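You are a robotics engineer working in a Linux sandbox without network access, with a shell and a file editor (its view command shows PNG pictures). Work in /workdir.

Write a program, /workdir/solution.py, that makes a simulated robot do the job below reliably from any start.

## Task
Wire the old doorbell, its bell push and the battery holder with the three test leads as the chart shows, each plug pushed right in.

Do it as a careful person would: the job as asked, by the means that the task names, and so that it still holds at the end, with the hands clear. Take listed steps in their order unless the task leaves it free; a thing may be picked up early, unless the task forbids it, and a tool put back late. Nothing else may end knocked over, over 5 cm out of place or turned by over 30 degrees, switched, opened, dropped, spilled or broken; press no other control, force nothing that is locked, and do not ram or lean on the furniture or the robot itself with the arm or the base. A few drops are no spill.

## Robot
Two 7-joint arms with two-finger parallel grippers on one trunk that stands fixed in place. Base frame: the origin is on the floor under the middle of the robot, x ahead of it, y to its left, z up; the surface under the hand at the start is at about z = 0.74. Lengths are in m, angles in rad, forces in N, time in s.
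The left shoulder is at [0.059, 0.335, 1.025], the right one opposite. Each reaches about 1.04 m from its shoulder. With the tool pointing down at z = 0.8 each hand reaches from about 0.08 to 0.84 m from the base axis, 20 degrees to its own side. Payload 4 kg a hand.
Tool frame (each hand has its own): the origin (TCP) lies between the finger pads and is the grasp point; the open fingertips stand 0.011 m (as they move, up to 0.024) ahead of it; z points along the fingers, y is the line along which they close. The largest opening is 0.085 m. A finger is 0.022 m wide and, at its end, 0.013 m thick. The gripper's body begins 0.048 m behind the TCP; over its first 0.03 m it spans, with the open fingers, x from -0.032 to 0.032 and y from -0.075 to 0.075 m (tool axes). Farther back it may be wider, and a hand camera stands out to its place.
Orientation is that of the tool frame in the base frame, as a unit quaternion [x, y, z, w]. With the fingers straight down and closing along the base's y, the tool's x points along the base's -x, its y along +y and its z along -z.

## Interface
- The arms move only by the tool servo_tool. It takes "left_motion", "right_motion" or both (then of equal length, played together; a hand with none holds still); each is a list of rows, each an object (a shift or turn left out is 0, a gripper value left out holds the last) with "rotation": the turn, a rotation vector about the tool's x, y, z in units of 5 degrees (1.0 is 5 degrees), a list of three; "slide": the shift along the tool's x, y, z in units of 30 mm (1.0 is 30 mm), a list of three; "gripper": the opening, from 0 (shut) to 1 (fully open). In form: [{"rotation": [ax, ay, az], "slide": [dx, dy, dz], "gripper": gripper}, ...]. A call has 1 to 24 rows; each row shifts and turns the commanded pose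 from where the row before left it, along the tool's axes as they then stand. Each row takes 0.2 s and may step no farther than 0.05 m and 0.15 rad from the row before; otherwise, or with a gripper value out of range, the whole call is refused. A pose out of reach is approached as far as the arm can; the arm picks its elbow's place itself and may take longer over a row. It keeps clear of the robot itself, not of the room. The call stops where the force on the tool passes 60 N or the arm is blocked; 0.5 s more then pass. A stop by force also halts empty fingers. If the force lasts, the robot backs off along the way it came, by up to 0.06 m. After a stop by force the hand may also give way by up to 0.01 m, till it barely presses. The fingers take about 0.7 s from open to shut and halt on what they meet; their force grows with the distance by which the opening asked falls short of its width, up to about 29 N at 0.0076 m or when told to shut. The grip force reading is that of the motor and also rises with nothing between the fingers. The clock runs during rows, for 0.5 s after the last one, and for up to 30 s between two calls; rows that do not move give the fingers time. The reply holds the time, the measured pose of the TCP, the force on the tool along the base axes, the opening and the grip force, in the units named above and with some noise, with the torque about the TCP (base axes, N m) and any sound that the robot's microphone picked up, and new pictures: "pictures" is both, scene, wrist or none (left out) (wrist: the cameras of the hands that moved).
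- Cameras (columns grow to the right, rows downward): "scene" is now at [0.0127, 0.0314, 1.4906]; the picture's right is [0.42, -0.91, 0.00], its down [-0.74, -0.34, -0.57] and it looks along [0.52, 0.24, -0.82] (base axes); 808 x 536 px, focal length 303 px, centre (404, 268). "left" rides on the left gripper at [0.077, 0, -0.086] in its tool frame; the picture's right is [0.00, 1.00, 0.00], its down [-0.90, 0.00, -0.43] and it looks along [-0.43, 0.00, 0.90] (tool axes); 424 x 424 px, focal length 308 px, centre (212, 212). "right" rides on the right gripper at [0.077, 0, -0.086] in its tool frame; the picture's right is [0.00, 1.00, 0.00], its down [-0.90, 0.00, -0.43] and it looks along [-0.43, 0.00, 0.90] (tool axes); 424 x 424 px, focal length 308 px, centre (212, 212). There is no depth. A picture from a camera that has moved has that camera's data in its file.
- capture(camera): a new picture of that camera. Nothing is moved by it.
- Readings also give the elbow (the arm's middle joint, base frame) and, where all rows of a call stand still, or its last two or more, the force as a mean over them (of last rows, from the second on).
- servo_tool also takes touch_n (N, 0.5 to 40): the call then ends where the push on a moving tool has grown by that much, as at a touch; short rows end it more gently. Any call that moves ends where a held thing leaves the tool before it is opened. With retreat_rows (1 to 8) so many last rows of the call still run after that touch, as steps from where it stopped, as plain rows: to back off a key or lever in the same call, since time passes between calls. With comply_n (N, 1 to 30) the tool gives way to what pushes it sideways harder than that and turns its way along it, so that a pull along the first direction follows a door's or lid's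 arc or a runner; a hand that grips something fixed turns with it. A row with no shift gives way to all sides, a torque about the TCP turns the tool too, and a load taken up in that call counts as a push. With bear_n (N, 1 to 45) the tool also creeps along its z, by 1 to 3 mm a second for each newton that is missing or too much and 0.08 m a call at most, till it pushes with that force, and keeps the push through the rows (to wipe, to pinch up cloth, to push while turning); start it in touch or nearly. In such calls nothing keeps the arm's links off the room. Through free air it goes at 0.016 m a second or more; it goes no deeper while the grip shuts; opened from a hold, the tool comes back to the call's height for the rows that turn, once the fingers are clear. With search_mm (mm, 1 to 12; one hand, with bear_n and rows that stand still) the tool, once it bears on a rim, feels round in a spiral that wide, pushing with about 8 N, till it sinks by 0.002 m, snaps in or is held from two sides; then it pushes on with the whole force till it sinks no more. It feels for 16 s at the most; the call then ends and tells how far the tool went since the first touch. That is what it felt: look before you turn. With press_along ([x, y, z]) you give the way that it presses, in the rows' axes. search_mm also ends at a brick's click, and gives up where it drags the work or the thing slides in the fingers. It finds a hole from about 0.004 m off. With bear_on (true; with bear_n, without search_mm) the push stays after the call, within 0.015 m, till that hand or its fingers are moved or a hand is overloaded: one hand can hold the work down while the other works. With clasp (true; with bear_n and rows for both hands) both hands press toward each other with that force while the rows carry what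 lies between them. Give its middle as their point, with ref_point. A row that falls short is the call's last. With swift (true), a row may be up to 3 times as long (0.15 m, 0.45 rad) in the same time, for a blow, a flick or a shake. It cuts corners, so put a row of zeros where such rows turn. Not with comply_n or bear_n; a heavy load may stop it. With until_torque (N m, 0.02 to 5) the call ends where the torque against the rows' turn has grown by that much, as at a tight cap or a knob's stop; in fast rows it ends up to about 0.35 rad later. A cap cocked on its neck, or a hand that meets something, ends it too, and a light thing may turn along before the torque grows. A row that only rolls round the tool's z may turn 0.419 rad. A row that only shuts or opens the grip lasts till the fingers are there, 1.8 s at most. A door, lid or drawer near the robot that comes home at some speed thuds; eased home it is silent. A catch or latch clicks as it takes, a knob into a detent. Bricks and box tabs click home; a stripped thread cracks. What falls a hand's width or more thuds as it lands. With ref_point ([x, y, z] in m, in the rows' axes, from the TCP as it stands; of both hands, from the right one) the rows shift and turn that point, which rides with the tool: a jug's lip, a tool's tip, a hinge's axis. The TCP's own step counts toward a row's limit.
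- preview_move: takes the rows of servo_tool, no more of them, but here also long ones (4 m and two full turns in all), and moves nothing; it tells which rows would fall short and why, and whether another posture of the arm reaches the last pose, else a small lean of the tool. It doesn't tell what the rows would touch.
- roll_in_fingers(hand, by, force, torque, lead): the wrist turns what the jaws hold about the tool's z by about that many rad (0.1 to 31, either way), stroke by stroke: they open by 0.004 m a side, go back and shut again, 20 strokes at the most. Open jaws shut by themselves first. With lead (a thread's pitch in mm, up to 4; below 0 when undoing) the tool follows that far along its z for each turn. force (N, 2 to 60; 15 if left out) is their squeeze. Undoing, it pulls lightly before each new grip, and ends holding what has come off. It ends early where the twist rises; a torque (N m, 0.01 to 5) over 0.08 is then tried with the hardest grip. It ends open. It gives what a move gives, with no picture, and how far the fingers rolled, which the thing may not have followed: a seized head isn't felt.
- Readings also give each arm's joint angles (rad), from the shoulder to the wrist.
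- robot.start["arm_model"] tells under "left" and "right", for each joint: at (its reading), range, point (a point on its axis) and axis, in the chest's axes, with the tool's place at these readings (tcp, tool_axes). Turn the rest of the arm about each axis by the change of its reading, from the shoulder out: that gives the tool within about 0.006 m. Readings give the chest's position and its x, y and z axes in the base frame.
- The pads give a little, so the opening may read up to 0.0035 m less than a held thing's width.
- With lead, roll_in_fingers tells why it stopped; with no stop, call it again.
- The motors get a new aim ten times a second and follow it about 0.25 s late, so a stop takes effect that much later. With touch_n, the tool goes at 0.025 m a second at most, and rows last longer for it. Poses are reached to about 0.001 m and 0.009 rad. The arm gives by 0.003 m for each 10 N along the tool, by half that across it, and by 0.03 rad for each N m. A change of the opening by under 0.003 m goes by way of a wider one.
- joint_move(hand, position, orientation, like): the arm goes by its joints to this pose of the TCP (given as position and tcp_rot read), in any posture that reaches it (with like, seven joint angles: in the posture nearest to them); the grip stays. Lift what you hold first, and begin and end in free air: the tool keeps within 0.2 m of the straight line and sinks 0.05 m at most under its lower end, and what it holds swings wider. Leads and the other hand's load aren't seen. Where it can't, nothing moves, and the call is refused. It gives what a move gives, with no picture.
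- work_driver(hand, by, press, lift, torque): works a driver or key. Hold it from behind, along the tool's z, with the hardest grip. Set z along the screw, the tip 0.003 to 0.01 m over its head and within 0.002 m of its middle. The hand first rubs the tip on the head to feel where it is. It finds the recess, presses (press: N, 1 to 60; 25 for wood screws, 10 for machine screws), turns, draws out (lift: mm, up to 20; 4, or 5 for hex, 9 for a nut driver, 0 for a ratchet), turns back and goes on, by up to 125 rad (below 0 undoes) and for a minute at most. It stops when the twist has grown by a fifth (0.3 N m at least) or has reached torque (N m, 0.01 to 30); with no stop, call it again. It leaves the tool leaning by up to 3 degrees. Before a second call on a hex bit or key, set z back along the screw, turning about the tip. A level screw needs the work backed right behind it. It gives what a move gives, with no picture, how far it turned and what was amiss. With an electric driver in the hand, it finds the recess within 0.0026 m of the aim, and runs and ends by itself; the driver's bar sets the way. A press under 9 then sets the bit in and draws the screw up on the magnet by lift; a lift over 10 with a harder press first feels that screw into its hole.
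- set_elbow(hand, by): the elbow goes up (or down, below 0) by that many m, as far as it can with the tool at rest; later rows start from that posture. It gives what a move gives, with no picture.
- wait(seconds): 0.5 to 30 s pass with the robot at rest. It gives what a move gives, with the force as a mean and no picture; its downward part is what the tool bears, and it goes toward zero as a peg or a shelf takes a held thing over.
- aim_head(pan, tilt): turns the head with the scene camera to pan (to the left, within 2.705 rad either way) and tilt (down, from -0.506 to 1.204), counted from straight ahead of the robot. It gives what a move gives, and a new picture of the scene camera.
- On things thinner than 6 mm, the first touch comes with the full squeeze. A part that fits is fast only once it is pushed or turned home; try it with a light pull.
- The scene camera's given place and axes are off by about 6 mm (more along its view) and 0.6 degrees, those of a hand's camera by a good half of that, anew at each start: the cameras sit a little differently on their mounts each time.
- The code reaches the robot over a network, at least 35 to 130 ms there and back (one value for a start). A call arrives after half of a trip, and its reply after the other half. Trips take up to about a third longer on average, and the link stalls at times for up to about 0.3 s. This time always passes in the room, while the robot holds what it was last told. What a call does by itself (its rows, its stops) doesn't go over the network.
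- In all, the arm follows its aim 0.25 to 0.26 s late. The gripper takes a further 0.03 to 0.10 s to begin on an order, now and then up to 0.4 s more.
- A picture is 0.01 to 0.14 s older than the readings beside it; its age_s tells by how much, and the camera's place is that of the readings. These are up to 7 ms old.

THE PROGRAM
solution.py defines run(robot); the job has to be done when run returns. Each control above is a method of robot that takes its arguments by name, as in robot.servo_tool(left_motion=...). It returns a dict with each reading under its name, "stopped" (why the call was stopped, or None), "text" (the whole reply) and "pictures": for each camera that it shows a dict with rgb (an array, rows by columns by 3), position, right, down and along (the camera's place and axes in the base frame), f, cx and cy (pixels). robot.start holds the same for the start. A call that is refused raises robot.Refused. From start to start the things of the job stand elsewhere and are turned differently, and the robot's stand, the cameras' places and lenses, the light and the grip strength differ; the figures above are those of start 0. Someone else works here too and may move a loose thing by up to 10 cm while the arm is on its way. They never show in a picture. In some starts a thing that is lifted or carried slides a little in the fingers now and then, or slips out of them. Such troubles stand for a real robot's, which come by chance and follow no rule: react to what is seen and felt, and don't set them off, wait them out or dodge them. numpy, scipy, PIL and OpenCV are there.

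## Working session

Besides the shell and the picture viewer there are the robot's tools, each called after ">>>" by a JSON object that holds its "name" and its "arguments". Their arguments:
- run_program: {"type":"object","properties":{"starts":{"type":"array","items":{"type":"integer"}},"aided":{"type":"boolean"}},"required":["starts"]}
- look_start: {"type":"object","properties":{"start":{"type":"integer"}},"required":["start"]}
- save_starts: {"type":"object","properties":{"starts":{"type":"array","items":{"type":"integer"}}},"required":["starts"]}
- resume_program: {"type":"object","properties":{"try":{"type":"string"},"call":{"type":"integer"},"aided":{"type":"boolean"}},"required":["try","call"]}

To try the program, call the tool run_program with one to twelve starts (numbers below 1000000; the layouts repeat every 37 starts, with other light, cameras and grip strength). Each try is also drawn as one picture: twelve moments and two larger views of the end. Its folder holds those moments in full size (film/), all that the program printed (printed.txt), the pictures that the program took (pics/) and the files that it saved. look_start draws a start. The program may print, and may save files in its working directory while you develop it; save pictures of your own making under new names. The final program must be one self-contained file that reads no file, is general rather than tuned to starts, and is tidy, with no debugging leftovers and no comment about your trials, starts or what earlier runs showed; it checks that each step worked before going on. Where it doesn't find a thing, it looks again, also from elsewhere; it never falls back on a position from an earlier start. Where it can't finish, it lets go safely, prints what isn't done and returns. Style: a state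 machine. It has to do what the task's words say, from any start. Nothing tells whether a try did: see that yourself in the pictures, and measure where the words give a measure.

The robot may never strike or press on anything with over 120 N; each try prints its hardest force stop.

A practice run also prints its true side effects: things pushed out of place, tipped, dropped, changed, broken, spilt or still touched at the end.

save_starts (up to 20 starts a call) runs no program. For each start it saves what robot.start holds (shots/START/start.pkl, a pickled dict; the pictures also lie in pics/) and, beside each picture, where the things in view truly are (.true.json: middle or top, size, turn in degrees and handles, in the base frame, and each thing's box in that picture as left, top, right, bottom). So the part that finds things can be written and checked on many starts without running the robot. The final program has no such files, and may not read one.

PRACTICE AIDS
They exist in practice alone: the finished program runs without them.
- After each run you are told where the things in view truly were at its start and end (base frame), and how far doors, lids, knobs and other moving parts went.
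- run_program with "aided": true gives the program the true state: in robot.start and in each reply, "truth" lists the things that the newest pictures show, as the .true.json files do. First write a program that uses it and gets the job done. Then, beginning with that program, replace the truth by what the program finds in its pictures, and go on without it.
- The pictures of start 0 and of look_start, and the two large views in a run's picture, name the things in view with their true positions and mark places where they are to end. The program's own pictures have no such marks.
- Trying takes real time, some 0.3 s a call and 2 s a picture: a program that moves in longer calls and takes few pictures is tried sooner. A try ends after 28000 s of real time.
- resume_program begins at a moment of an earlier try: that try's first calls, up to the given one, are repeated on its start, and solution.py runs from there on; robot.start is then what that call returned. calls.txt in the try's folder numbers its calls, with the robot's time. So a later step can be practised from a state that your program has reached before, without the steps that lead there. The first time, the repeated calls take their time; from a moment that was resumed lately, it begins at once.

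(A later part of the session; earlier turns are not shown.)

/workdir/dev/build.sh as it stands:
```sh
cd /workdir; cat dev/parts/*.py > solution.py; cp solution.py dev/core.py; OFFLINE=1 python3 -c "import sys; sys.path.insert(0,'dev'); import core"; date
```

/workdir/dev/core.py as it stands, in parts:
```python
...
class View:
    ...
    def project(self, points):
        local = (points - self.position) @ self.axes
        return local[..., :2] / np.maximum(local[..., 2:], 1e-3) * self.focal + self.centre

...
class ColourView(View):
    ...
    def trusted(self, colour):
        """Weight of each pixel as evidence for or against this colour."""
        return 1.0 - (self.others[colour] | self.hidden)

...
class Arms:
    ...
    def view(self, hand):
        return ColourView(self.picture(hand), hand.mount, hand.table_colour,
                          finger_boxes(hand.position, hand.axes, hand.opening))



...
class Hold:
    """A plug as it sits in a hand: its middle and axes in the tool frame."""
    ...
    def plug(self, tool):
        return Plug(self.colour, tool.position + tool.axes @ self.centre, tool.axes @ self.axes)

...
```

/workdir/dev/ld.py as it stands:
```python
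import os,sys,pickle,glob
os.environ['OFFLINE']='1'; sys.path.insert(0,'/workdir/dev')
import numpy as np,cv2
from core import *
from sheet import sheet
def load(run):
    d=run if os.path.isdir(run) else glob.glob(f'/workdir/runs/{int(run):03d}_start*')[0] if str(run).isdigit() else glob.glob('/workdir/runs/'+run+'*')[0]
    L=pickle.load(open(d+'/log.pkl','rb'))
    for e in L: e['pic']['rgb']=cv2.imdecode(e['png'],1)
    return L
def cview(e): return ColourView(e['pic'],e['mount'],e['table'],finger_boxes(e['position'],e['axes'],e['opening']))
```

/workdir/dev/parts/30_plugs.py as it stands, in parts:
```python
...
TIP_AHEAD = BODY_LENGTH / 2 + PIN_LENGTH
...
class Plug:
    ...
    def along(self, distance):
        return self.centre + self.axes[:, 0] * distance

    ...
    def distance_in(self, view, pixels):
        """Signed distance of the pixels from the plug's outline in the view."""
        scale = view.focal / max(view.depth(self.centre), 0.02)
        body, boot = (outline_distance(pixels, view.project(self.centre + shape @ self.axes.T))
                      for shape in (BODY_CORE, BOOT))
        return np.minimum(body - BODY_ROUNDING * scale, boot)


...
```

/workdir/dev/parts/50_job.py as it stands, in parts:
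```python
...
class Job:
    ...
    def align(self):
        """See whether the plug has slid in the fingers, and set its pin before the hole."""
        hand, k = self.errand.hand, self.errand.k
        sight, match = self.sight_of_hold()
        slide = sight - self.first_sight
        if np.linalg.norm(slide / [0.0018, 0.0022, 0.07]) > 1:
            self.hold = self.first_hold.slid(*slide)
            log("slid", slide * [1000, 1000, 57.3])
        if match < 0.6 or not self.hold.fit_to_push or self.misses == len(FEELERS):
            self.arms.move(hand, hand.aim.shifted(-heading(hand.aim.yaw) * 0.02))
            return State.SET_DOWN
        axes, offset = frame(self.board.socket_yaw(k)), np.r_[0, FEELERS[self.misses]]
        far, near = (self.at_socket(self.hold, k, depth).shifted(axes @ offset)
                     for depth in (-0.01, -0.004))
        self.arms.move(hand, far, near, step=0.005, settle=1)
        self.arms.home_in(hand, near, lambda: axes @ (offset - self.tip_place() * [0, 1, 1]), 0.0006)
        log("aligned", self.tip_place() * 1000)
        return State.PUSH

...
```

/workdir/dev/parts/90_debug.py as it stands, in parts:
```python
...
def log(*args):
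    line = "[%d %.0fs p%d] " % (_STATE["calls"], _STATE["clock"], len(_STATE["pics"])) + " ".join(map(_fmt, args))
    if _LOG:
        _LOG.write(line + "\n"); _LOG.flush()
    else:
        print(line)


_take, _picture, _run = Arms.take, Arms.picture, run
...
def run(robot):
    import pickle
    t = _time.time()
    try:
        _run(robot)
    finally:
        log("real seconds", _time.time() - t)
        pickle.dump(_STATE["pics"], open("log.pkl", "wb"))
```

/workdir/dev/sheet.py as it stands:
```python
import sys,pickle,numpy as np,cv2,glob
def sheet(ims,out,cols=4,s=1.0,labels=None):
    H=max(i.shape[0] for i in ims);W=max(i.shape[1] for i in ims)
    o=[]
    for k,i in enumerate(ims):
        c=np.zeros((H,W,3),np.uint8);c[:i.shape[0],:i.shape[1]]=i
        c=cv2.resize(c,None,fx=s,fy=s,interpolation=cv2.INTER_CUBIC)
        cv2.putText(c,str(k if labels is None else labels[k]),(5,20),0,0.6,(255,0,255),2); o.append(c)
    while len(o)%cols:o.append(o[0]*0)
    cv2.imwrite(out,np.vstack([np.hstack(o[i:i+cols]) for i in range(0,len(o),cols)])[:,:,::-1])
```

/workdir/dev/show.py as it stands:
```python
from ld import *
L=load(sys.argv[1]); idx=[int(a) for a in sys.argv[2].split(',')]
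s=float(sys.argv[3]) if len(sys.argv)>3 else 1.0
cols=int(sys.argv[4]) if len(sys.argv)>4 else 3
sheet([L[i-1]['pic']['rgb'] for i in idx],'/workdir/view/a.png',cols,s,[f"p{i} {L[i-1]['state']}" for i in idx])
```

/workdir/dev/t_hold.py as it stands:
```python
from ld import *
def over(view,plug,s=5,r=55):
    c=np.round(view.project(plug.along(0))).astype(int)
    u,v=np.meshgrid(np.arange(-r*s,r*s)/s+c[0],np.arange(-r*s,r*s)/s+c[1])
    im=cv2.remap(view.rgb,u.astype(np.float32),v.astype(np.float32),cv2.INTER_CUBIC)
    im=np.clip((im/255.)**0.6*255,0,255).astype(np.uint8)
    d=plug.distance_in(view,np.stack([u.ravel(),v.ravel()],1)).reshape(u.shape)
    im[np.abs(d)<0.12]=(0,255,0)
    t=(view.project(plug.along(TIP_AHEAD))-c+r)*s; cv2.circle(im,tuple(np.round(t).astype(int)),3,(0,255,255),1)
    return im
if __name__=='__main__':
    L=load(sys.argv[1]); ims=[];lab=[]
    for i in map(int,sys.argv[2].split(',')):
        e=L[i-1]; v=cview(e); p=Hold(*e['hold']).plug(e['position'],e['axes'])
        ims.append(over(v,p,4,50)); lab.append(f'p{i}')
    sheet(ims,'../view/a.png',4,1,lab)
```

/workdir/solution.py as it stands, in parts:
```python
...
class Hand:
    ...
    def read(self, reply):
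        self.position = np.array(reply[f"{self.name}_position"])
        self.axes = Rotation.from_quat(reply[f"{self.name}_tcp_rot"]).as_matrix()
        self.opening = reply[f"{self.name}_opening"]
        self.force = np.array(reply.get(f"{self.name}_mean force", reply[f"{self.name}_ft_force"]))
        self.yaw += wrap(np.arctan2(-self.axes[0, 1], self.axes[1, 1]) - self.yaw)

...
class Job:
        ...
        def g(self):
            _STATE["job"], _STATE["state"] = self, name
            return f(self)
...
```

```bash
cd /workdir && sed -i 's/self\.at_socket(self\.hold/self.bench.at_socket(self.hold/' dev/parts/50_job.py && cat > dev/lint.py <<'E'
import ast,builtins,sys
T=ast.parse(open('/workdir/solution.py').read())
C={}
for c in T.body:
    if isinstance(c,ast.ClassDef):
        n=set()
        for x in ast.walk(c):
            if isinstance(x,ast.Attribute) and isinstance(x.ctx,ast.Store) and isinstance(x.value,ast.Name) and x.value.id=='self': n.add(x.attr)
        for x in c.body:
            if isinstance(x,ast.FunctionDef): n.add(x.name)
            if isinstance(x,ast.AnnAssign): n.add(x.target.id)
            if isinstance(x,ast.Assign): n|={t.id for t in x.targets}
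        for b in c.bases:
            if getattr(b,'id',0) in C: n|=C[b.id]
        C[c.name]=n
V=dict(bench='Bench',board='Board',arms='Arms',hand='Hand',errand='Errand',hold='Hold',plug='Plug',view='ColourView',State='State',grip='Pose',pose='Pose',aim='Pose',home='Plug',spot='Plug')
def chk(node,cls):
    for x in ast.walk(node):
        if isinstance(x,ast.Attribute):
            b=x.value.id if isinstance(x.value,ast.Name) else x.value.attr if isinstance(x.value,ast.Attribute) else None
            k=cls if b=='self' else V.get(b)
            if k and x.attr not in C[k]: print('line',x.lineno,b,x.attr)
for c in T.body: chk(c,c.name if isinstance(c,ast.ClassDef) else None)
import symtable
top=symtable.symtable(open('/workdir/solution.py').read(),'s','exec'); G={s.get_name() for s in top.get_symbols() if s.is_assigned() or s.is_imported() or s.is_namespace()}
used=set()
def walk(t):
    for s in t.get_symbols():
        if s.is_referenced() and (s.is_global() or t is top):
            used.add(s.get_name())
            if s.get_name() not in G and not hasattr(builtins,s.get_name()): print('undefined',s.get_name(),t.get_name())
        if t.get_type()=='function' and s.is_local() and s.is_assigned() and not s.is_referenced() and not s.is_parameter() and s.get_name()!='_' and not any(s.get_name() in [q.get_name() for q in ch.get_symbols()] for ch in t.get_children()): print('unused local',s.get_name(),t.get_name())
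    for ch in t.get_children(): walk(ch)
walk(top); print('unused:',[g for g in G-used if not g.startswith('_') and g!='run'])
attrs={x.attr for x in ast.walk(T) if isinstance(x,ast.Attribute) and isinstance(x.ctx,ast.Load)}
print('unused members:',[(k,a) for k in C for a in C[k] if a not in attrs and not a.startswith('__') and not (k=='Job' and a.upper() in C['State'])])
E
echo 'python3 dev/lint.py' >> dev/build.sh; sh dev/build.sh; cat runs/013_start{3,20}/log.txt
```

```text
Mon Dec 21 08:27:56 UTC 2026
unused local tip finger_boxes
unused local half finger_boxes
unused local places errors
unused local mounts errors
unused local plug residuals
unused local base jacobian
unused local middle plug_guesses
unused local points coloured
unused local turn oriented
unused local view lies_over
unused local points volume_in
unused local count servo
unused local surface clearance
unused local points clearance
unused local points spot_cost
unused local x find_devices
unused local y find_devices
unused local across find_devices
unused local ahead views_from
unused local middle views_from
unused local apart views_from
unused local seated finish
unused: []
unused members: []
[21 31s p10] calibration [[0.7193 0.2372 0.7753] [0.7187 -0.1971 0.776]] [775.3 775.3 775.7 775.7 775.9 776.0] 20 0.598
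[24 34s p12] survey [<y 0.6781 0.3433 0.7467 y-2 p-0 m0.85> <y 0.6484 -0.1372 0.7467 y-7 p-0 m0.83> <r 0.6180 0.0317 0.7467 y6 p0 m0.90> <r 0.6531 -0.0815 0.7467 y8 p0 m0.88> <b 0.6724 0.2263 0.7467 y-0 p-0 m0.90> <b 0.6699 0.1059 0.7467 y-2 p-0 m0.84>]
[24 34s p12]   attempt errand None 1
[24 34s p12] options [[1.18 0 6] [1.34 5 7] [2.3 1 8] [2.3 4 7] [6.3 2 10] [6.3 3 6]]
[24 34s p12]   attempt seat 0 1
[24 34s p12] errand <y 0.6781 0.3433 0.7467 y-2 p-0 m0.85> 0 left 14 -0.001 None
[28 44s p14] look <y 0.6787 0.3439 0.7467 y-2 p-0 m0.85> hindrance 0 -0.001 0 False
[33 53s p14] gripped 1.285 0.014
[34 53s p15] sight [0.9 -0.8 -1.0] 0.9148
[35 62s p15] carried True [0.0 -0.4 0.4] 0.014
[36 62s p16] sight [-0.4 0.6 -3.8] 0.9218
[36 62s p16] slid [-1.4 1.4 -2.8]
[36 62s p16] real seconds 85.29
[21 33s p10] calibration [[0.6203 0.2869 0.7757] [0.6203 -0.1475 0.7761]] [775.7 775.8 775.8 775.9 776.0 776.1] 20 0.1673
[24 37s p12] survey [<y 0.5812 -0.1907 0.7469 y2 p0 m0.86> <y 0.5523 0.2934 0.7469 y4 p0 m0.86> <r 0.4608 0.0032 0.7469 y30 p0 m0.89> <r 0.5150 -0.1053 0.7469 y31 p0 m0.88> <b 0.5552 0.2223 0.7469 y-3 p-0 m0.88> <b 0.5491 0.1027 0.7469 y-4 p-0 m0.87>]
[24 37s p12]   attempt errand None 1
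[24 37s p12] options [[1.24 5 10] [1.28 0 6] [2.3 1 9] [2.3 4 12] [6.3 2 12] [6.3 3 9]]
[24 37s p12]   attempt seat 5 1
[24 37s p12] errand <y 0.5812 -0.1907 0.7469 y2 p0 m0.86> 5 right 14 -0.001 None
[28 46s p14] look <y 0.5813 -0.1907 0.7469 y3 p0 m0.88> hindrance 0 -0.001 0 False
[33 54s p14] gripped 0.1387 0.0141
[34 54s p15] sight [0.3 0.3 -4.5] 0.8945
[35 62s p15] carried True [-0.1 -1.1 0.1] 0.0141
[36 62s p16] sight [0.0 0.3 -4.3] 0.9024
[36 62s p16] real seconds 84.41
```

```bash
cd /workdir && sed -i "/unused local/d" dev/lint.py && sed -i 's/\[0.0018, 0.0022, 0.07\]/[0.0022, 0.0028, 0.09]/' dev/parts/50_job.py && python3 - <<'E'
p='/workdir/dev/parts/90_debug.py';s=open(p).read()
s=s.replace('''        _run(robot)
    finally:''','''        _run(robot)
    except Exception:
        import traceback
        log(traceback.format_exc())
        raise SystemExit("crashed, see log")
    finally:''')
open(p,'w').write(s)
E
sh dev/build.sh
```

```text
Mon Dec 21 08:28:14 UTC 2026
unused: []
unused members: []
```

>>> {"name": "run_program", "arguments": {"starts": [3,13,20,22]}}

```text
start 3: the program ran to its end; ended at 348 s after 207 calls; force stops 0; side effects: none; picture: runs/014_start3/film.png
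truly, at the start (base frame, m): red test lead middle [0.553, -0.039, 0.743]; red test plug middle [0.627, 0.033, 0.747], turned -84.0 degrees; red test plug middle [0.663, -0.08, 0.747], turned -82.0 degrees; blue test lead middle [0.588, 0.168, 0.743]; blue test plug middle [0.682, 0.226, 0.747], turned -91.0 degrees; blue test plug middle [0.679, 0.106, 0.747], turned -91.0 degrees; yellow test lead middle [0.529, 0.111, 0.742]; yellow test plug middle [0.688, 0.343, 0.747], turned -93.0 degrees; yellow test plug middle [0.658, -0.139, 0.747], turned -97.0 degrees
truly, at the end (base frame, m): red test lead middle [0.621, 0.115, 0.765]; red test plug middle [0.712, 0.183, 0.776], turned -90.0 degrees; red test plug middle [0.712, 0.047, 0.776], turned -90.0 degrees; blue test lead middle [0.622, -0.075, 0.765]; blue test plug middle [0.712, -0.007, 0.776], turned -90.0 degrees; blue test plug middle [0.712, -0.143, 0.776], turned -90.0 degrees; yellow test lead middle [0.558, 0.027, 0.751]; yellow test plug middle [0.712, 0.237, 0.776], turned -90.0 degrees; yellow test plug middle [0.712, -0.197, 0.776], turned -90.0 degrees
All six plugs are in.

start 13: the program ran to its end; ended at 410 s after 240 calls; force stops 0; side effects: none; picture: runs/014_start13/film.png
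truly, at the start (base frame, m): red test lead middle [0.577, -0.072, 0.743]; red test plug middle [0.687, -0.06, 0.747], turned -117.0 degrees; red test plug middle [0.633, -0.167, 0.747], turned -117.0 degrees; blue test lead middle [0.503, 0.153, 0.743]; blue test plug middle [0.599, 0.208, 0.747], turned -94.0 degrees; blue test plug middle [0.592, 0.088, 0.747], turned -93.0 degrees; yellow test lead middle [0.469, 0.088, 0.742]; yellow test plug middle [0.66, 0.289, 0.747], turned -104.0 degrees; yellow test plug middle [0.54, -0.181, 0.747], turned -104.0 degrees
truly, at the end (base frame, m): red test lead middle [0.622, 0.113, 0.761]; red test plug middle [0.713, 0.183, 0.776], turned -90.0 degrees; red test plug middle [0.712, 0.047, 0.776], turned -90.0 degrees; blue test lead middle [0.622, -0.075, 0.766]; blue test plug middle [0.712, -0.007, 0.776], turned -90.0 degrees; blue test plug middle [0.712, -0.143, 0.776], turned -90.0 degrees; yellow test lead middle [0.562, 0.034, 0.751]; yellow test plug middle [0.713, 0.237, 0.776], turned -90.0 degrees; yellow test plug middle [0.712, -0.197, 0.776], turned -90.0 degrees
All six plugs are in.

start 20: the program ran to its end; ended at 337 s after 201 calls; force stops 0; side effects: none; picture: runs/014_start20/film.png
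truly, at the start (base frame, m): red test lead middle [0.414, -0.093, 0.744]; red test plug middle [0.468, 0.008, 0.747], turned -60.0 degrees; red test plug middle [0.522, -0.1, 0.747], turned -59.0 degrees; blue test lead middle [0.469, 0.167, 0.743]; blue test plug middle [0.564, 0.222, 0.747], turned -93.0 degrees; blue test plug middle [0.558, 0.102, 0.747], turned -93.0 degrees; yellow test lead middle [0.443, 0.045, 0.742]; yellow test plug middle [0.562, 0.294, 0.747], turned -87.0 degrees; yellow test plug middle [0.59, -0.19, 0.747], turned -88.0 degrees
truly, at the end (base frame, m): red test lead middle [0.521, 0.165, 0.765]; red test plug middle [0.612, 0.233, 0.776], turned -90.0 degrees; red test plug middle [0.612, 0.097, 0.776], turned -90.0 degrees; blue test lead middle [0.522, -0.025, 0.765]; blue test plug middle [0.612, 0.043, 0.776], turned -90.0 degrees; blue test plug middle [0.612, -0.093, 0.776], turned -90.0 degrees; yellow test lead middle [0.465, 0.056, 0.751]; yellow test plug middle [0.612, 0.287, 0.776], turned -90.0 degrees; yellow test plug middle [0.612, -0.147, 0.776], turned -90.0 degrees
All six plugs are in.

start 22: the program ran to its end; ended at 339 s after 207 calls; force stops 0; side effects: none; picture: runs/014_start22/film.png
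truly, at the start (base frame, m): red test lead middle [0.457, -0.095, 0.743]; red test plug middle [0.564, -0.066, 0.747], turned -108.0 degrees; red test plug middle [0.528, -0.181, 0.747], turned -108.0 degrees; blue test lead middle [0.464, 0.083, 0.743]; blue test plug middle [0.555, 0.144, 0.747], turned -89.0 degrees; blue test plug middle [0.557, 0.024, 0.747], turned -89.0 degrees; yellow test lead middle [0.351, -0.035, 0.742]; yellow test plug middle [0.472, 0.214, 0.747], turned -87.0 degrees; yellow test plug middle [0.498, -0.27, 0.747], turned -87.0 degrees
truly, at the end (base frame, m): red test lead middle [0.521, 0.116, 0.764]; red test plug middle [0.612, 0.183, 0.776], turned -90.0 degrees; red test plug middle [0.612, 0.047, 0.776], turned -91.0 degrees; blue test lead middle [0.522, -0.075, 0.764]; blue test plug middle [0.612, -0.007, 0.776], turned -90.0 degrees; blue test plug middle [0.612, -0.143, 0.776], turned -90.0 degrees; yellow test lead middle [0.458, 0.01, 0.751]; yellow test plug middle [0.612, 0.237, 0.776], turned -90.0 degrees; yellow test plug middle [0.612, -0.197, 0.776], turned -90.0 degrees
All six plugs are in.
```

```bash
cd /workdir && cat > dev/summ.py <<'E'
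import sys,glob,re
for d in sorted(sum([glob.glob(f'/workdir/runs/{int(a):03d}_start*') if a.isdigit() else glob.glob('/workdir/runs/'+a) for a in sys.argv[1:]],[])):
    out=[];cur='';sight=None
    for l in open(d+'/log.txt'):
        m=re.match(r'\[\d+ (\d+)s p(\d+)\] +(\S+) ?(.*)',l)
        if not m: out.append(l.rstrip()); continue
        t,p,k,r=m.groups()
        N=[float(x) for x in re.findall(r'-?\d+\.?\d*(?:e-?\d+)?',r)]
        if k=='calibration': out.append(f'cal n{N[-2]:.0f} e{N[-1]:.2f}')
        elif k=='errand':
            w=r.split(); out.append(f'\n p{p} {w[0][1]}{w[5-1]}>{w[7]}{w[8][0].upper()}{w[9]}'+(' PARK' if w[11]!='None' else ''))
        elif k=='look' and r.startswith('failed'): out.append('LOOKFAIL')
        elif k=='look':
            w=r.split(); h=float(w[8]); out.append((f'h{h:.0f}' if h>0 else '')+(f' sh{float(w[9])*1000:.0f}' if w[9]!='-0.001' else '')+(' lift' if w[10]!='0' else '')+(' cov' if w[11]=='True' else '')+(f' z{w[3]}{w[5]}' if float(w[3])>0.748 else '')+(' '+w[6] if float(w[6][1:-1])<0.8 else ''))
        elif k=='gripped': out.append((f'short{N[0]:.0f}' if N[0]>3 else '')+(f' OPEN{N[1]*1000:.1f}' if abs(N[1]-0.014)>0.0006 else ''))
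        elif k=='carried': out.append('' if r.startswith('True') and abs(N[-1]-.014)<.001 else 'CARRY:'+r)
        elif k=='slid': out.append('SLID'+r)
        elif k=='sight': out.append(f'sightm{N[-1]:.2f}' if N[-1]<0.8 else '')
        elif k=='entered': out.append(f'MISS{N[0]:.1f}' if N[0]<3.5 or N[3]<-8.5 else '')
        elif k=='pushed': out.append(f'd{N[0]:.1f}/{-N[3]:.0f}N'+('' if N[-1] else ' NOSNAP'))
        elif k=='seat': out.append(f'GAP{N[0]:.0f}:{N[1]:.1f}m{N[2]:.2f}' if abs(N[1])>1.3 or N[2]<0.75 else '')
        elif k=='tug': out.append(f'\n p{p} TUG '+r.split()[0]+f' short{N[-2]:.1f} open{N[-1]*1000:.1f}')
        elif k=='!': out.append('touch' if 'changed by as much' in r or 'tool chang' in r else '!'+r)
        elif k=='real': out.append(f'\n real {N[0]:.0f}s sim {t}s')
        elif k in('survey','attempt','options','aligned'): pass
        else: out.append(k+' '+r)
    print(d.split('/')[-1],re.sub(r' +',' ',' '.join(o for o in out if o)).replace(' \n ',' | '),'|',open(d+'/printed.txt').read().strip()[-80:])
E
python3 dev/summ.py 14; grep -h -E "sight|seat [0-9] -?[0-9]+\.[0-9]+ " runs/014_start13/log.txt | cut -d']' -f2- | tr '\n' ';' | cut -c1-1500
```

```text
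014_start13 cal n20 e0.32 | p12 yy-15>0L14 d17.5/20N | p19 yy-14>5R14 d17.5/18N | p26 by16>4L14 PARK touch | p31 by-3>4R14 PARK | p36 ry-26>1L20 d17.7/19N | p43 ry-62>2R20 z0.7494p-2 SLID[-3.0 3.7 -2.7] d5.8/34N NOSNAP SLID[-2.6 3.5 -2.3] d15.3/21N NOSNAP d16.1/26N NOSNAP d16.7/30N NOSNAP GAP2:5.2m0.91 d17.3/13N | p53 by-17>4R14 d17.0/20N | p60 by54>3L20 sh2 d16.4/17N | real 582s sim 410s | All six plugs are in.
014_start20 cal n20 e0.26 | p12 yy2>5R14 d17.5/17N | p19 yy3>0L14 d17.2/18N | p26 by-3>4R14 PARK | p31 ry29>1L14 d17.1/16N | p38 ry-64>2R14 d17.6/12N | p45 by-24>4R14 d17.4/14N | p52 by34>3L14 d17.3/18N | real 500s sim 337s | All six plugs are in.
014_start22 cal n20 e0.14 | p12 yy2>5R14 d17.2/20N | p19 yy3>0L14 d16.9/18N | p26 by1>4L14 PARK touch | p31 ry-18>1L14 d17.2/15N | p38 ry-64>2R26 h53 sh-13 lift d15.3/16N | p45 by-11>4R14 d17.5/17N | p52 by34>3L14 d17.1/16N | real 500s sim 339s | All six plugs are in.
014_start3 cal n20 e0.29 | p12 yy-2>0L14 d16.3/24N | p19 yy-4>5R14 d17.8/15N | p26 by-2>4R32 d18.1/14N | p33 by55>3L14 PARK sh9 z0.7490p1 touch | p38 by27>3L20 d17.1/18N | p45 ry7>1L14 d17.0/17N | p52 ry-30>2L14 d17.7/18N GAP5:-1.5m0.84 | real 506s sim 348s | All six plugs are in.
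 sight [0.0 1.1 -2.4] 0.9238; sight [-0.6 1.6 -1.7] 0.9374; seat 0 -0.4397 0.8925; sight [-0.4 1.7 -4.1] 0.9244; sight [-1.0 1.4 -4.1] 0.9217; seat 5 -0.2931 0.8581; sight [-0.5 1.2 -3.0] 0.9379; sight [-0.3 1.1 -3.4] 0.9405; sight [-0.1 0.8 -1.9] 0.9343; sight [-0.3 1.3 -0.1] 0.921; seat 1 0.1917 0.903; sight [-0.9 3.0 1.2] 0.9013; sight [-3.9 6.7 -1.4] 0.926; sight [-3.5 6.5 -1.1] 0.9252; seat 2 5.231 0.9116; sight [0.1 1.3 -3.6] 0.9325; seat 2 0.0619 0.9164; sight [-1.0 1.4 -3.7] 0.9161; sight [-1.4 1.7 -2.7] 0.9214; seat 4 0.2325 0.9165; sight [-0.3 1.5 -1.5] 0.9158; sight [-0.7 1.2 -1.2] 0.917; seat 3 -0.4547 0.9; seat 0 -0.4033 0.8752; seat 1 -0.1183 0.8887; seat 2 -0.6384 0.9181; seat 3 -0.899 0.9047; seat 4 0.4143 0.9257; seat 5 -0.7892 0.8648;
```

View /workdir/runs/014_start13/film.png

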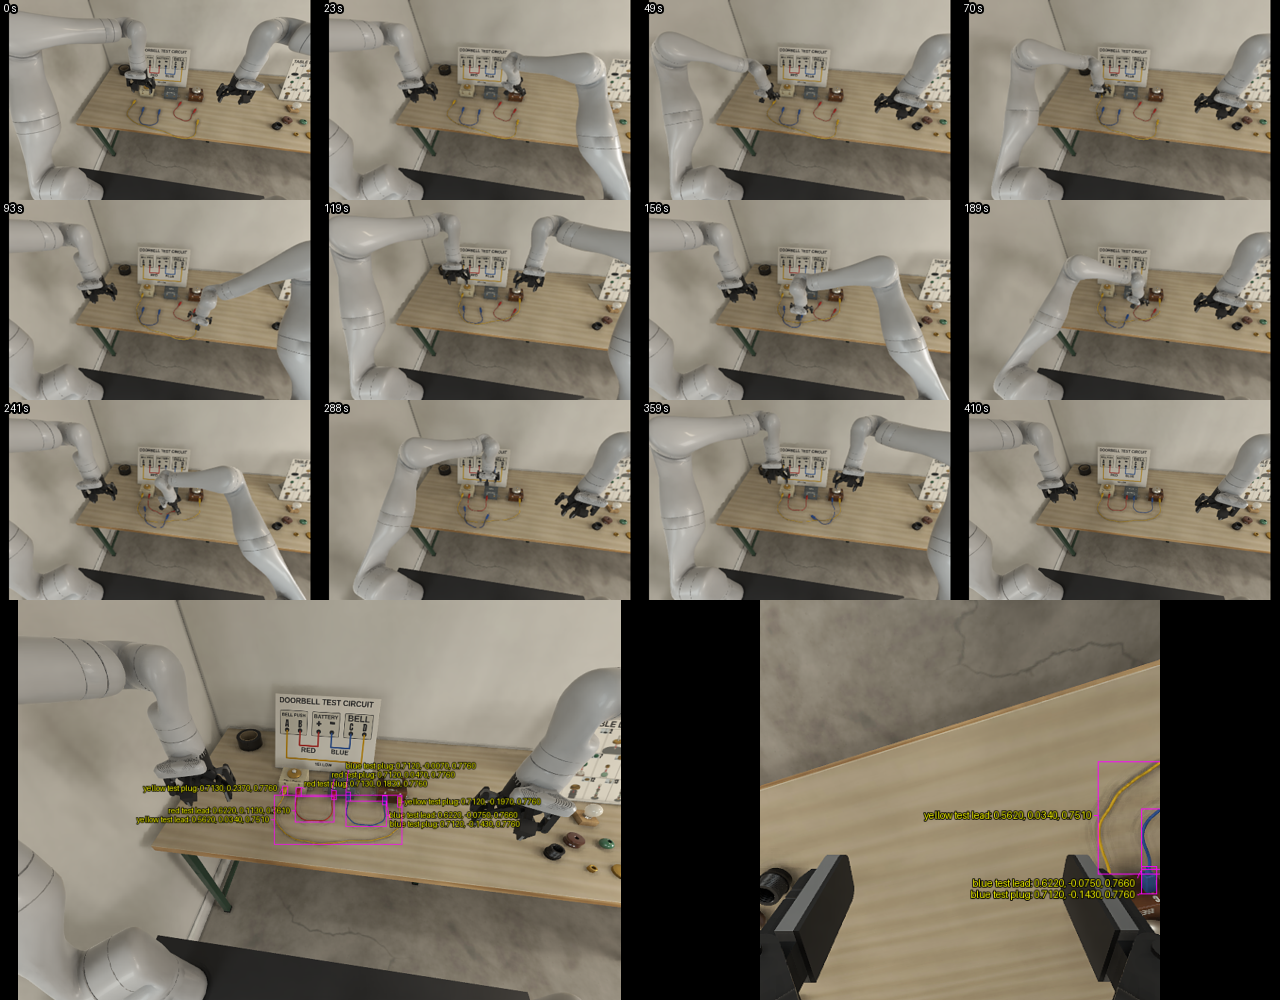

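```bash
cd /workdir && grep -A24 "p43\] errand" runs/014_start13/log.txt | cut -c1-150; cd dev; python3 t_hold.py ../runs/014_start13 45,46,47,48; cp ../view/a.png ../view/b.png; python3 show.py ../runs/014_start13 44,46,47,49 0.9 4; python3 -c "
import cv2,numpy as np
a=cv2.imread('../view/a.png');b=cv2.imread('../view/b.png');b=cv2.resize(b,(a.shape[1],int(b.shape[0]*a.shape[1]/b.shape[1])));cv2.imwrite('../view/a.png',np.vstack([a,b]))"
```

```text
[129 224s p43] errand <r 0.6073 -0.0313 0.7468 y-62 p-0 m0.83> 2 right 20 -0.001 None
[133 233s p45] look <r 0.6070 -0.0322 0.7494 y-60 p-2 m0.88> hindrance 0 -0.001 0 False
[138 241s p45] gripped -0.9435 0.0137
[139 241s p46] sight [-0.9 3.0 1.2] 0.9013
[140 249s p46] carried True [0.1 -0.5 -0.8] 0.0137
[141 249s p47] sight [-3.9 6.7 -1.4] 0.926
[141 249s p47] slid [-3.0 3.7 -2.7]
[145 254s p47] aligned [-2.8 0.1 0.4]
[146 256s p47] entered [5.2 0.2 0.1] [-4.0 -0.6 0.9]
[147 260s p47] pushed [5.8 1.1 -1.1] [-34.4 -10.2 9.0] 0
[149 262s p48] sight [-3.5 6.5 -1.1] 0.9252
[149 262s p48] slid [-2.6 3.5 -2.3]
[151 265s p48] aligned [-3.6 0.2 1.9]
[152 268s p48] entered [6.7 0.7 2.1] [-0.26 -0.69 -0.13]
[153 272s p48] pushed [15.3 -0.0 1.9] [-21.1 -9.0 5.8] 0
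[154 273s p48] pushed [16.1 0.4 2.0] [-25.8 -10.6 8.2] 0
[155 275s p48] pushed [16.7 0.0 1.5] [-29.9 -11.8 8.8] 0
[159 280s p49] seat 2 5.231 0.9116
[159 280s p49]   attempt push 2 1
[168 296s p50] sight [0.1 1.3 -3.6] 0.9325
[169 300s p50] pushed [17.3 -0.0 -0.1] [-12.6 2.9 3.2] 1
[173 305s p51] seat 2 0.0619 0.9164
[177 308s p53] survey [<b 0.5981 0.1973 0.7468 y17 p0 m0.90> <b 0.5485 0.0263 0.7468 y-17 p-0 m0.87>]
[177 308s p53]   attempt errand None 7
[177 308s p53] options [[2 4 8] [7.7 3 10]]Traceback (most recent call last):
  File "/workdir/dev/t_hold.py", line 14, in <module>
    e=L[i-1]; v=cview(e); p=Hold(*e['hold']).plug(e['position'],e['axes'])
                            ~~~~^^^^^^^^^^^^
TypeError: core.Hold() argument after * must be an iterable, not NoneType
```

View /workdir/view/a.png

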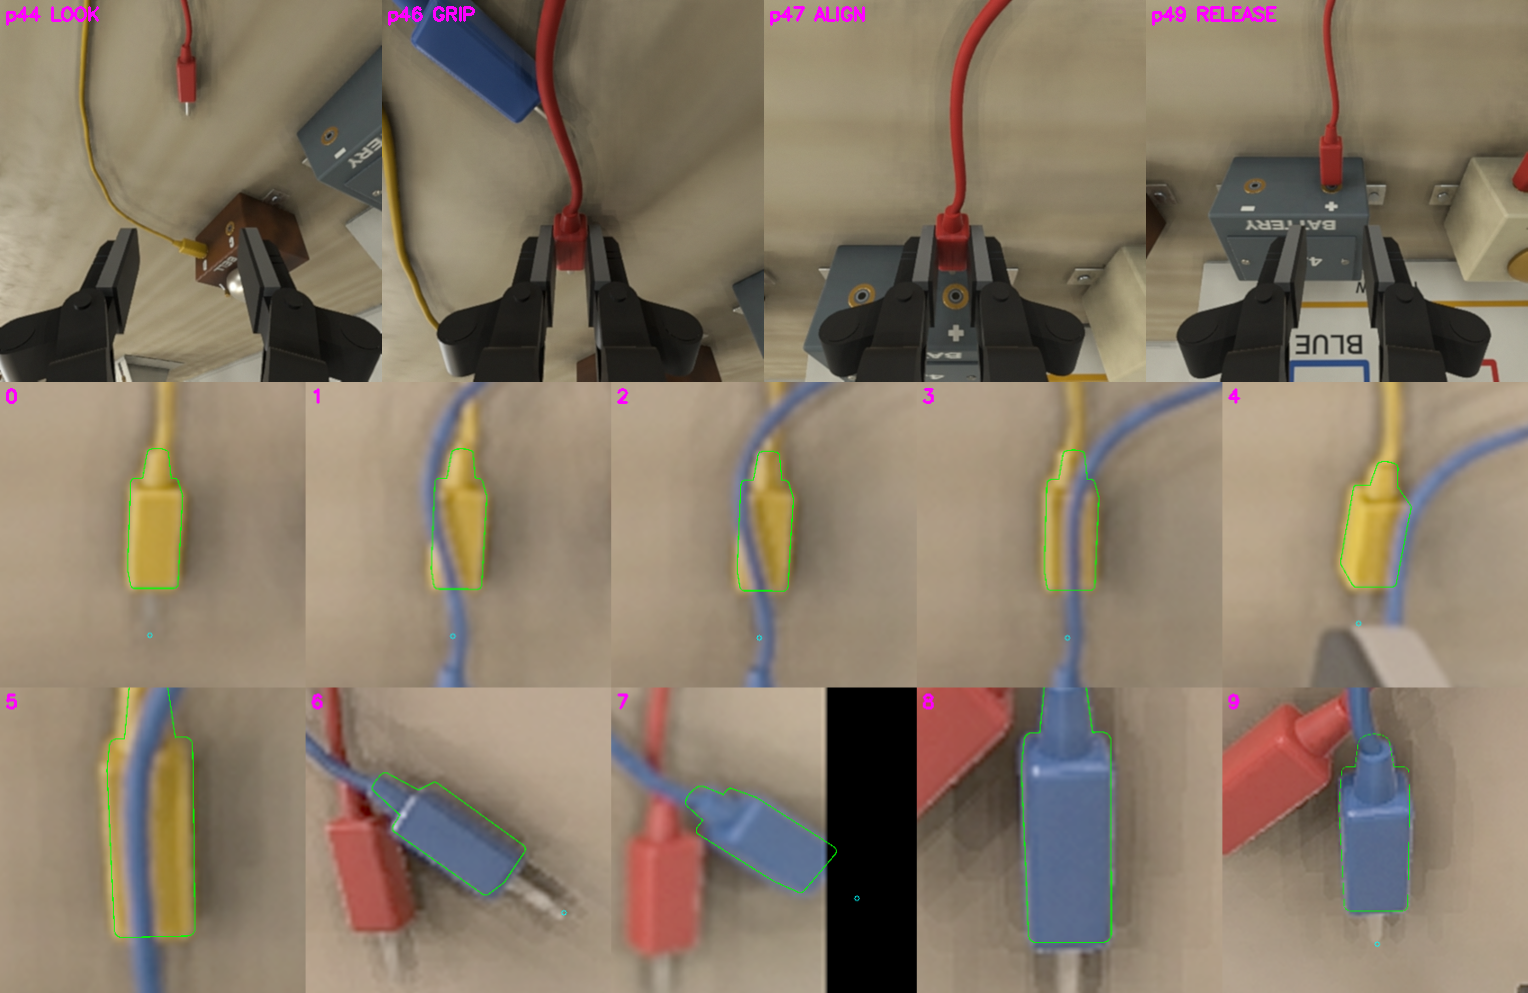

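```bash
cd /workdir && grep -E "survey|errand <|carried" runs/014_start13/log.txt | sed -n 7,15p | cut -c1-230;  grep -E "survey|errand <" runs/014_start22/log.txt | sed -n 5,10p | cut -c1-230
```

```text
[68 119s p26] survey [<r 0.6790 -0.0554 0.7468 y-26 p-0 m0.89> <r 0.6250 -0.1628 0.7468 y-27 p-0 m0.88> <b 0.6024 0.2061 0.7468 y14 p0 m0.90> <b 0.5999 0.0803 0.7468 y16 p0 m0.87>]
[68 119s p26] errand <b 0.5999 0.0803 0.7468 y16 p0 m0.87> 4 left 14 -0.001 <b 0.5494 0.0803 0.7468 y16 p0 m0.00>
[79 138s p29] carried True [-0.3 0.2 0.5] 0.0142
[86 146s p31] survey [<r 0.6251 -0.1631 0.7468 y-27 p-0 m0.89> <r 0.6790 -0.0558 0.7468 y-26 p-0 m0.88> <b 0.6021 0.2025 0.7468 y12 p0 m0.89> <b 0.5538 0.0641 0.7468 y-3 p-0 m0.84>]
[86 146s p31] errand <b 0.5538 0.0641 0.7468 y-3 p-0 m0.84> 4 right 14 -0.001 <b 0.5494 0.0341 0.7468 y-3 p-0 m0.00>
[96 164s p34] carried True [0.1 0.4 -0.7] 0.014
[103 172s p36] survey [<r 0.6250 -0.1631 0.7468 y-26 p-0 m0.88> <r 0.6791 -0.0560 0.7468 y-26 p-0 m0.86> <b 0.5981 0.1970 0.7468 y17 p0 m0.90> <b 0.5484 0.0266 0.7468 y-15 p-0 m0.87>]
[103 172s p36] errand <r 0.6791 -0.0560 0.7468 y-26 p-0 m0.86> 1 left 20 -0.001 None
[114 205s p39] carried True [-0.2 0.0 0.1] 0.0141
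[70 118s p26] survey [<r 0.5560 -0.0629 0.7474 y-18 p-0 m0.91> <r 0.5195 -0.1772 0.7474 y-18 p-0 m0.89> <b 0.5482 0.0246 0.7474 y1 p0 m0.88> <b 0.5460 0.1442 0.7474 y1 p0 m0.85>]
[70 118s p26] errand <b 0.5482 0.0246 0.7474 y1 p0 m0.88> 4 left 14 -0.001 <b 0.5297 -0.0054 0.7474 y1 p0 m0.00>
[87 144s p31] survey [<r 0.5558 -0.0630 0.7474 y-18 p-0 m0.90> <r 0.5194 -0.1772 0.7474 y-18 p-0 m0.90> <b 0.5281 -0.0067 0.7474 y-7 p-0 m0.89> <b 0.5461 0.1429 0.7474 y7 p0 m0.86>]
[87 144s p31] errand <r 0.5558 -0.0630 0.7474 y-18 p-0 m0.90> 1 left 14 -0.001 None
[114 195s p38] survey [<r 0.4912 -0.0184 0.7474 y-64 p-0 m0.88> <b 0.5284 -0.0063 0.7474 y-11 p-0 m0.88> <b 0.5458 0.1431 0.7474 y7 p0 m0.86>]
[114 195s p38] errand <r 0.4912 -0.0184 0.7474 y-64 p-0 m0.88> 2 right 26 -0.01 None
```

```bash
cd /workdir/dev && cat > t_hold.py <<'E'
from ld import *
from types import SimpleNamespace as NS
def over(view,plug,s=5,r=55,line=True):
    c=np.round(view.project(plug.along(0))).astype(int)
    u,v=np.meshgrid(np.arange(-r*s,r*s)/s+c[0],np.arange(-r*s,r*s)/s+c[1])
    f=lambda a:cv2.remap(a,u.astype(np.float32),v.astype(np.float32),cv2.INTER_CUBIC)
    im=np.clip((f(view.rgb)/255.)**0.6*255,0,255).astype(np.uint8)
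    m=np.clip(np.stack([f(np.float32(view.masks[plug.colour])),f(np.float32(view.masks[plug.colour])),1-f(np.float32(view.trusted(plug.colour)))],-1)*255,0,255).astype(np.uint8)
    d=plug.distance_in(view,np.stack([u.ravel(),v.ravel()],1)).reshape(u.shape)
    im[np.abs(d)<0.12]=(0,255,0); m[np.abs(d)<0.12]=(255,0,0)
    t=(view.project(plug.along(TIP_AHEAD))-c+r)*s; cv2.circle(im,tuple(np.round(t).astype(int)),3,(0,255,255),1)
    return im if line is True else np.hstack([im[:,r*s//2:-r*s//2],m[:,r*s//2:-r*s//2]])
def tool(e): return NS(position=e['position'],axes=e['axes'])
if __name__=='__main__':
    ims=[];lab=[]
    for run,idx in zip(sys.argv[1::2],sys.argv[2::2]):
      L=load(run)
      for i in map(int,idx.split(',')):
        e=L[i-1]; v=cview(e); p=Hold(*e['hold']).plug(tool(e))
        ims.append(over(v,p,4,48,False)); lab.append(f'p{i}')
    sheet(ims,'../view/a.png',4,1,lab)
E
python3 t_hold.py 014_start13 46,47,15,16 014_start3 29,30,48,49
```

```text
(no output)
```

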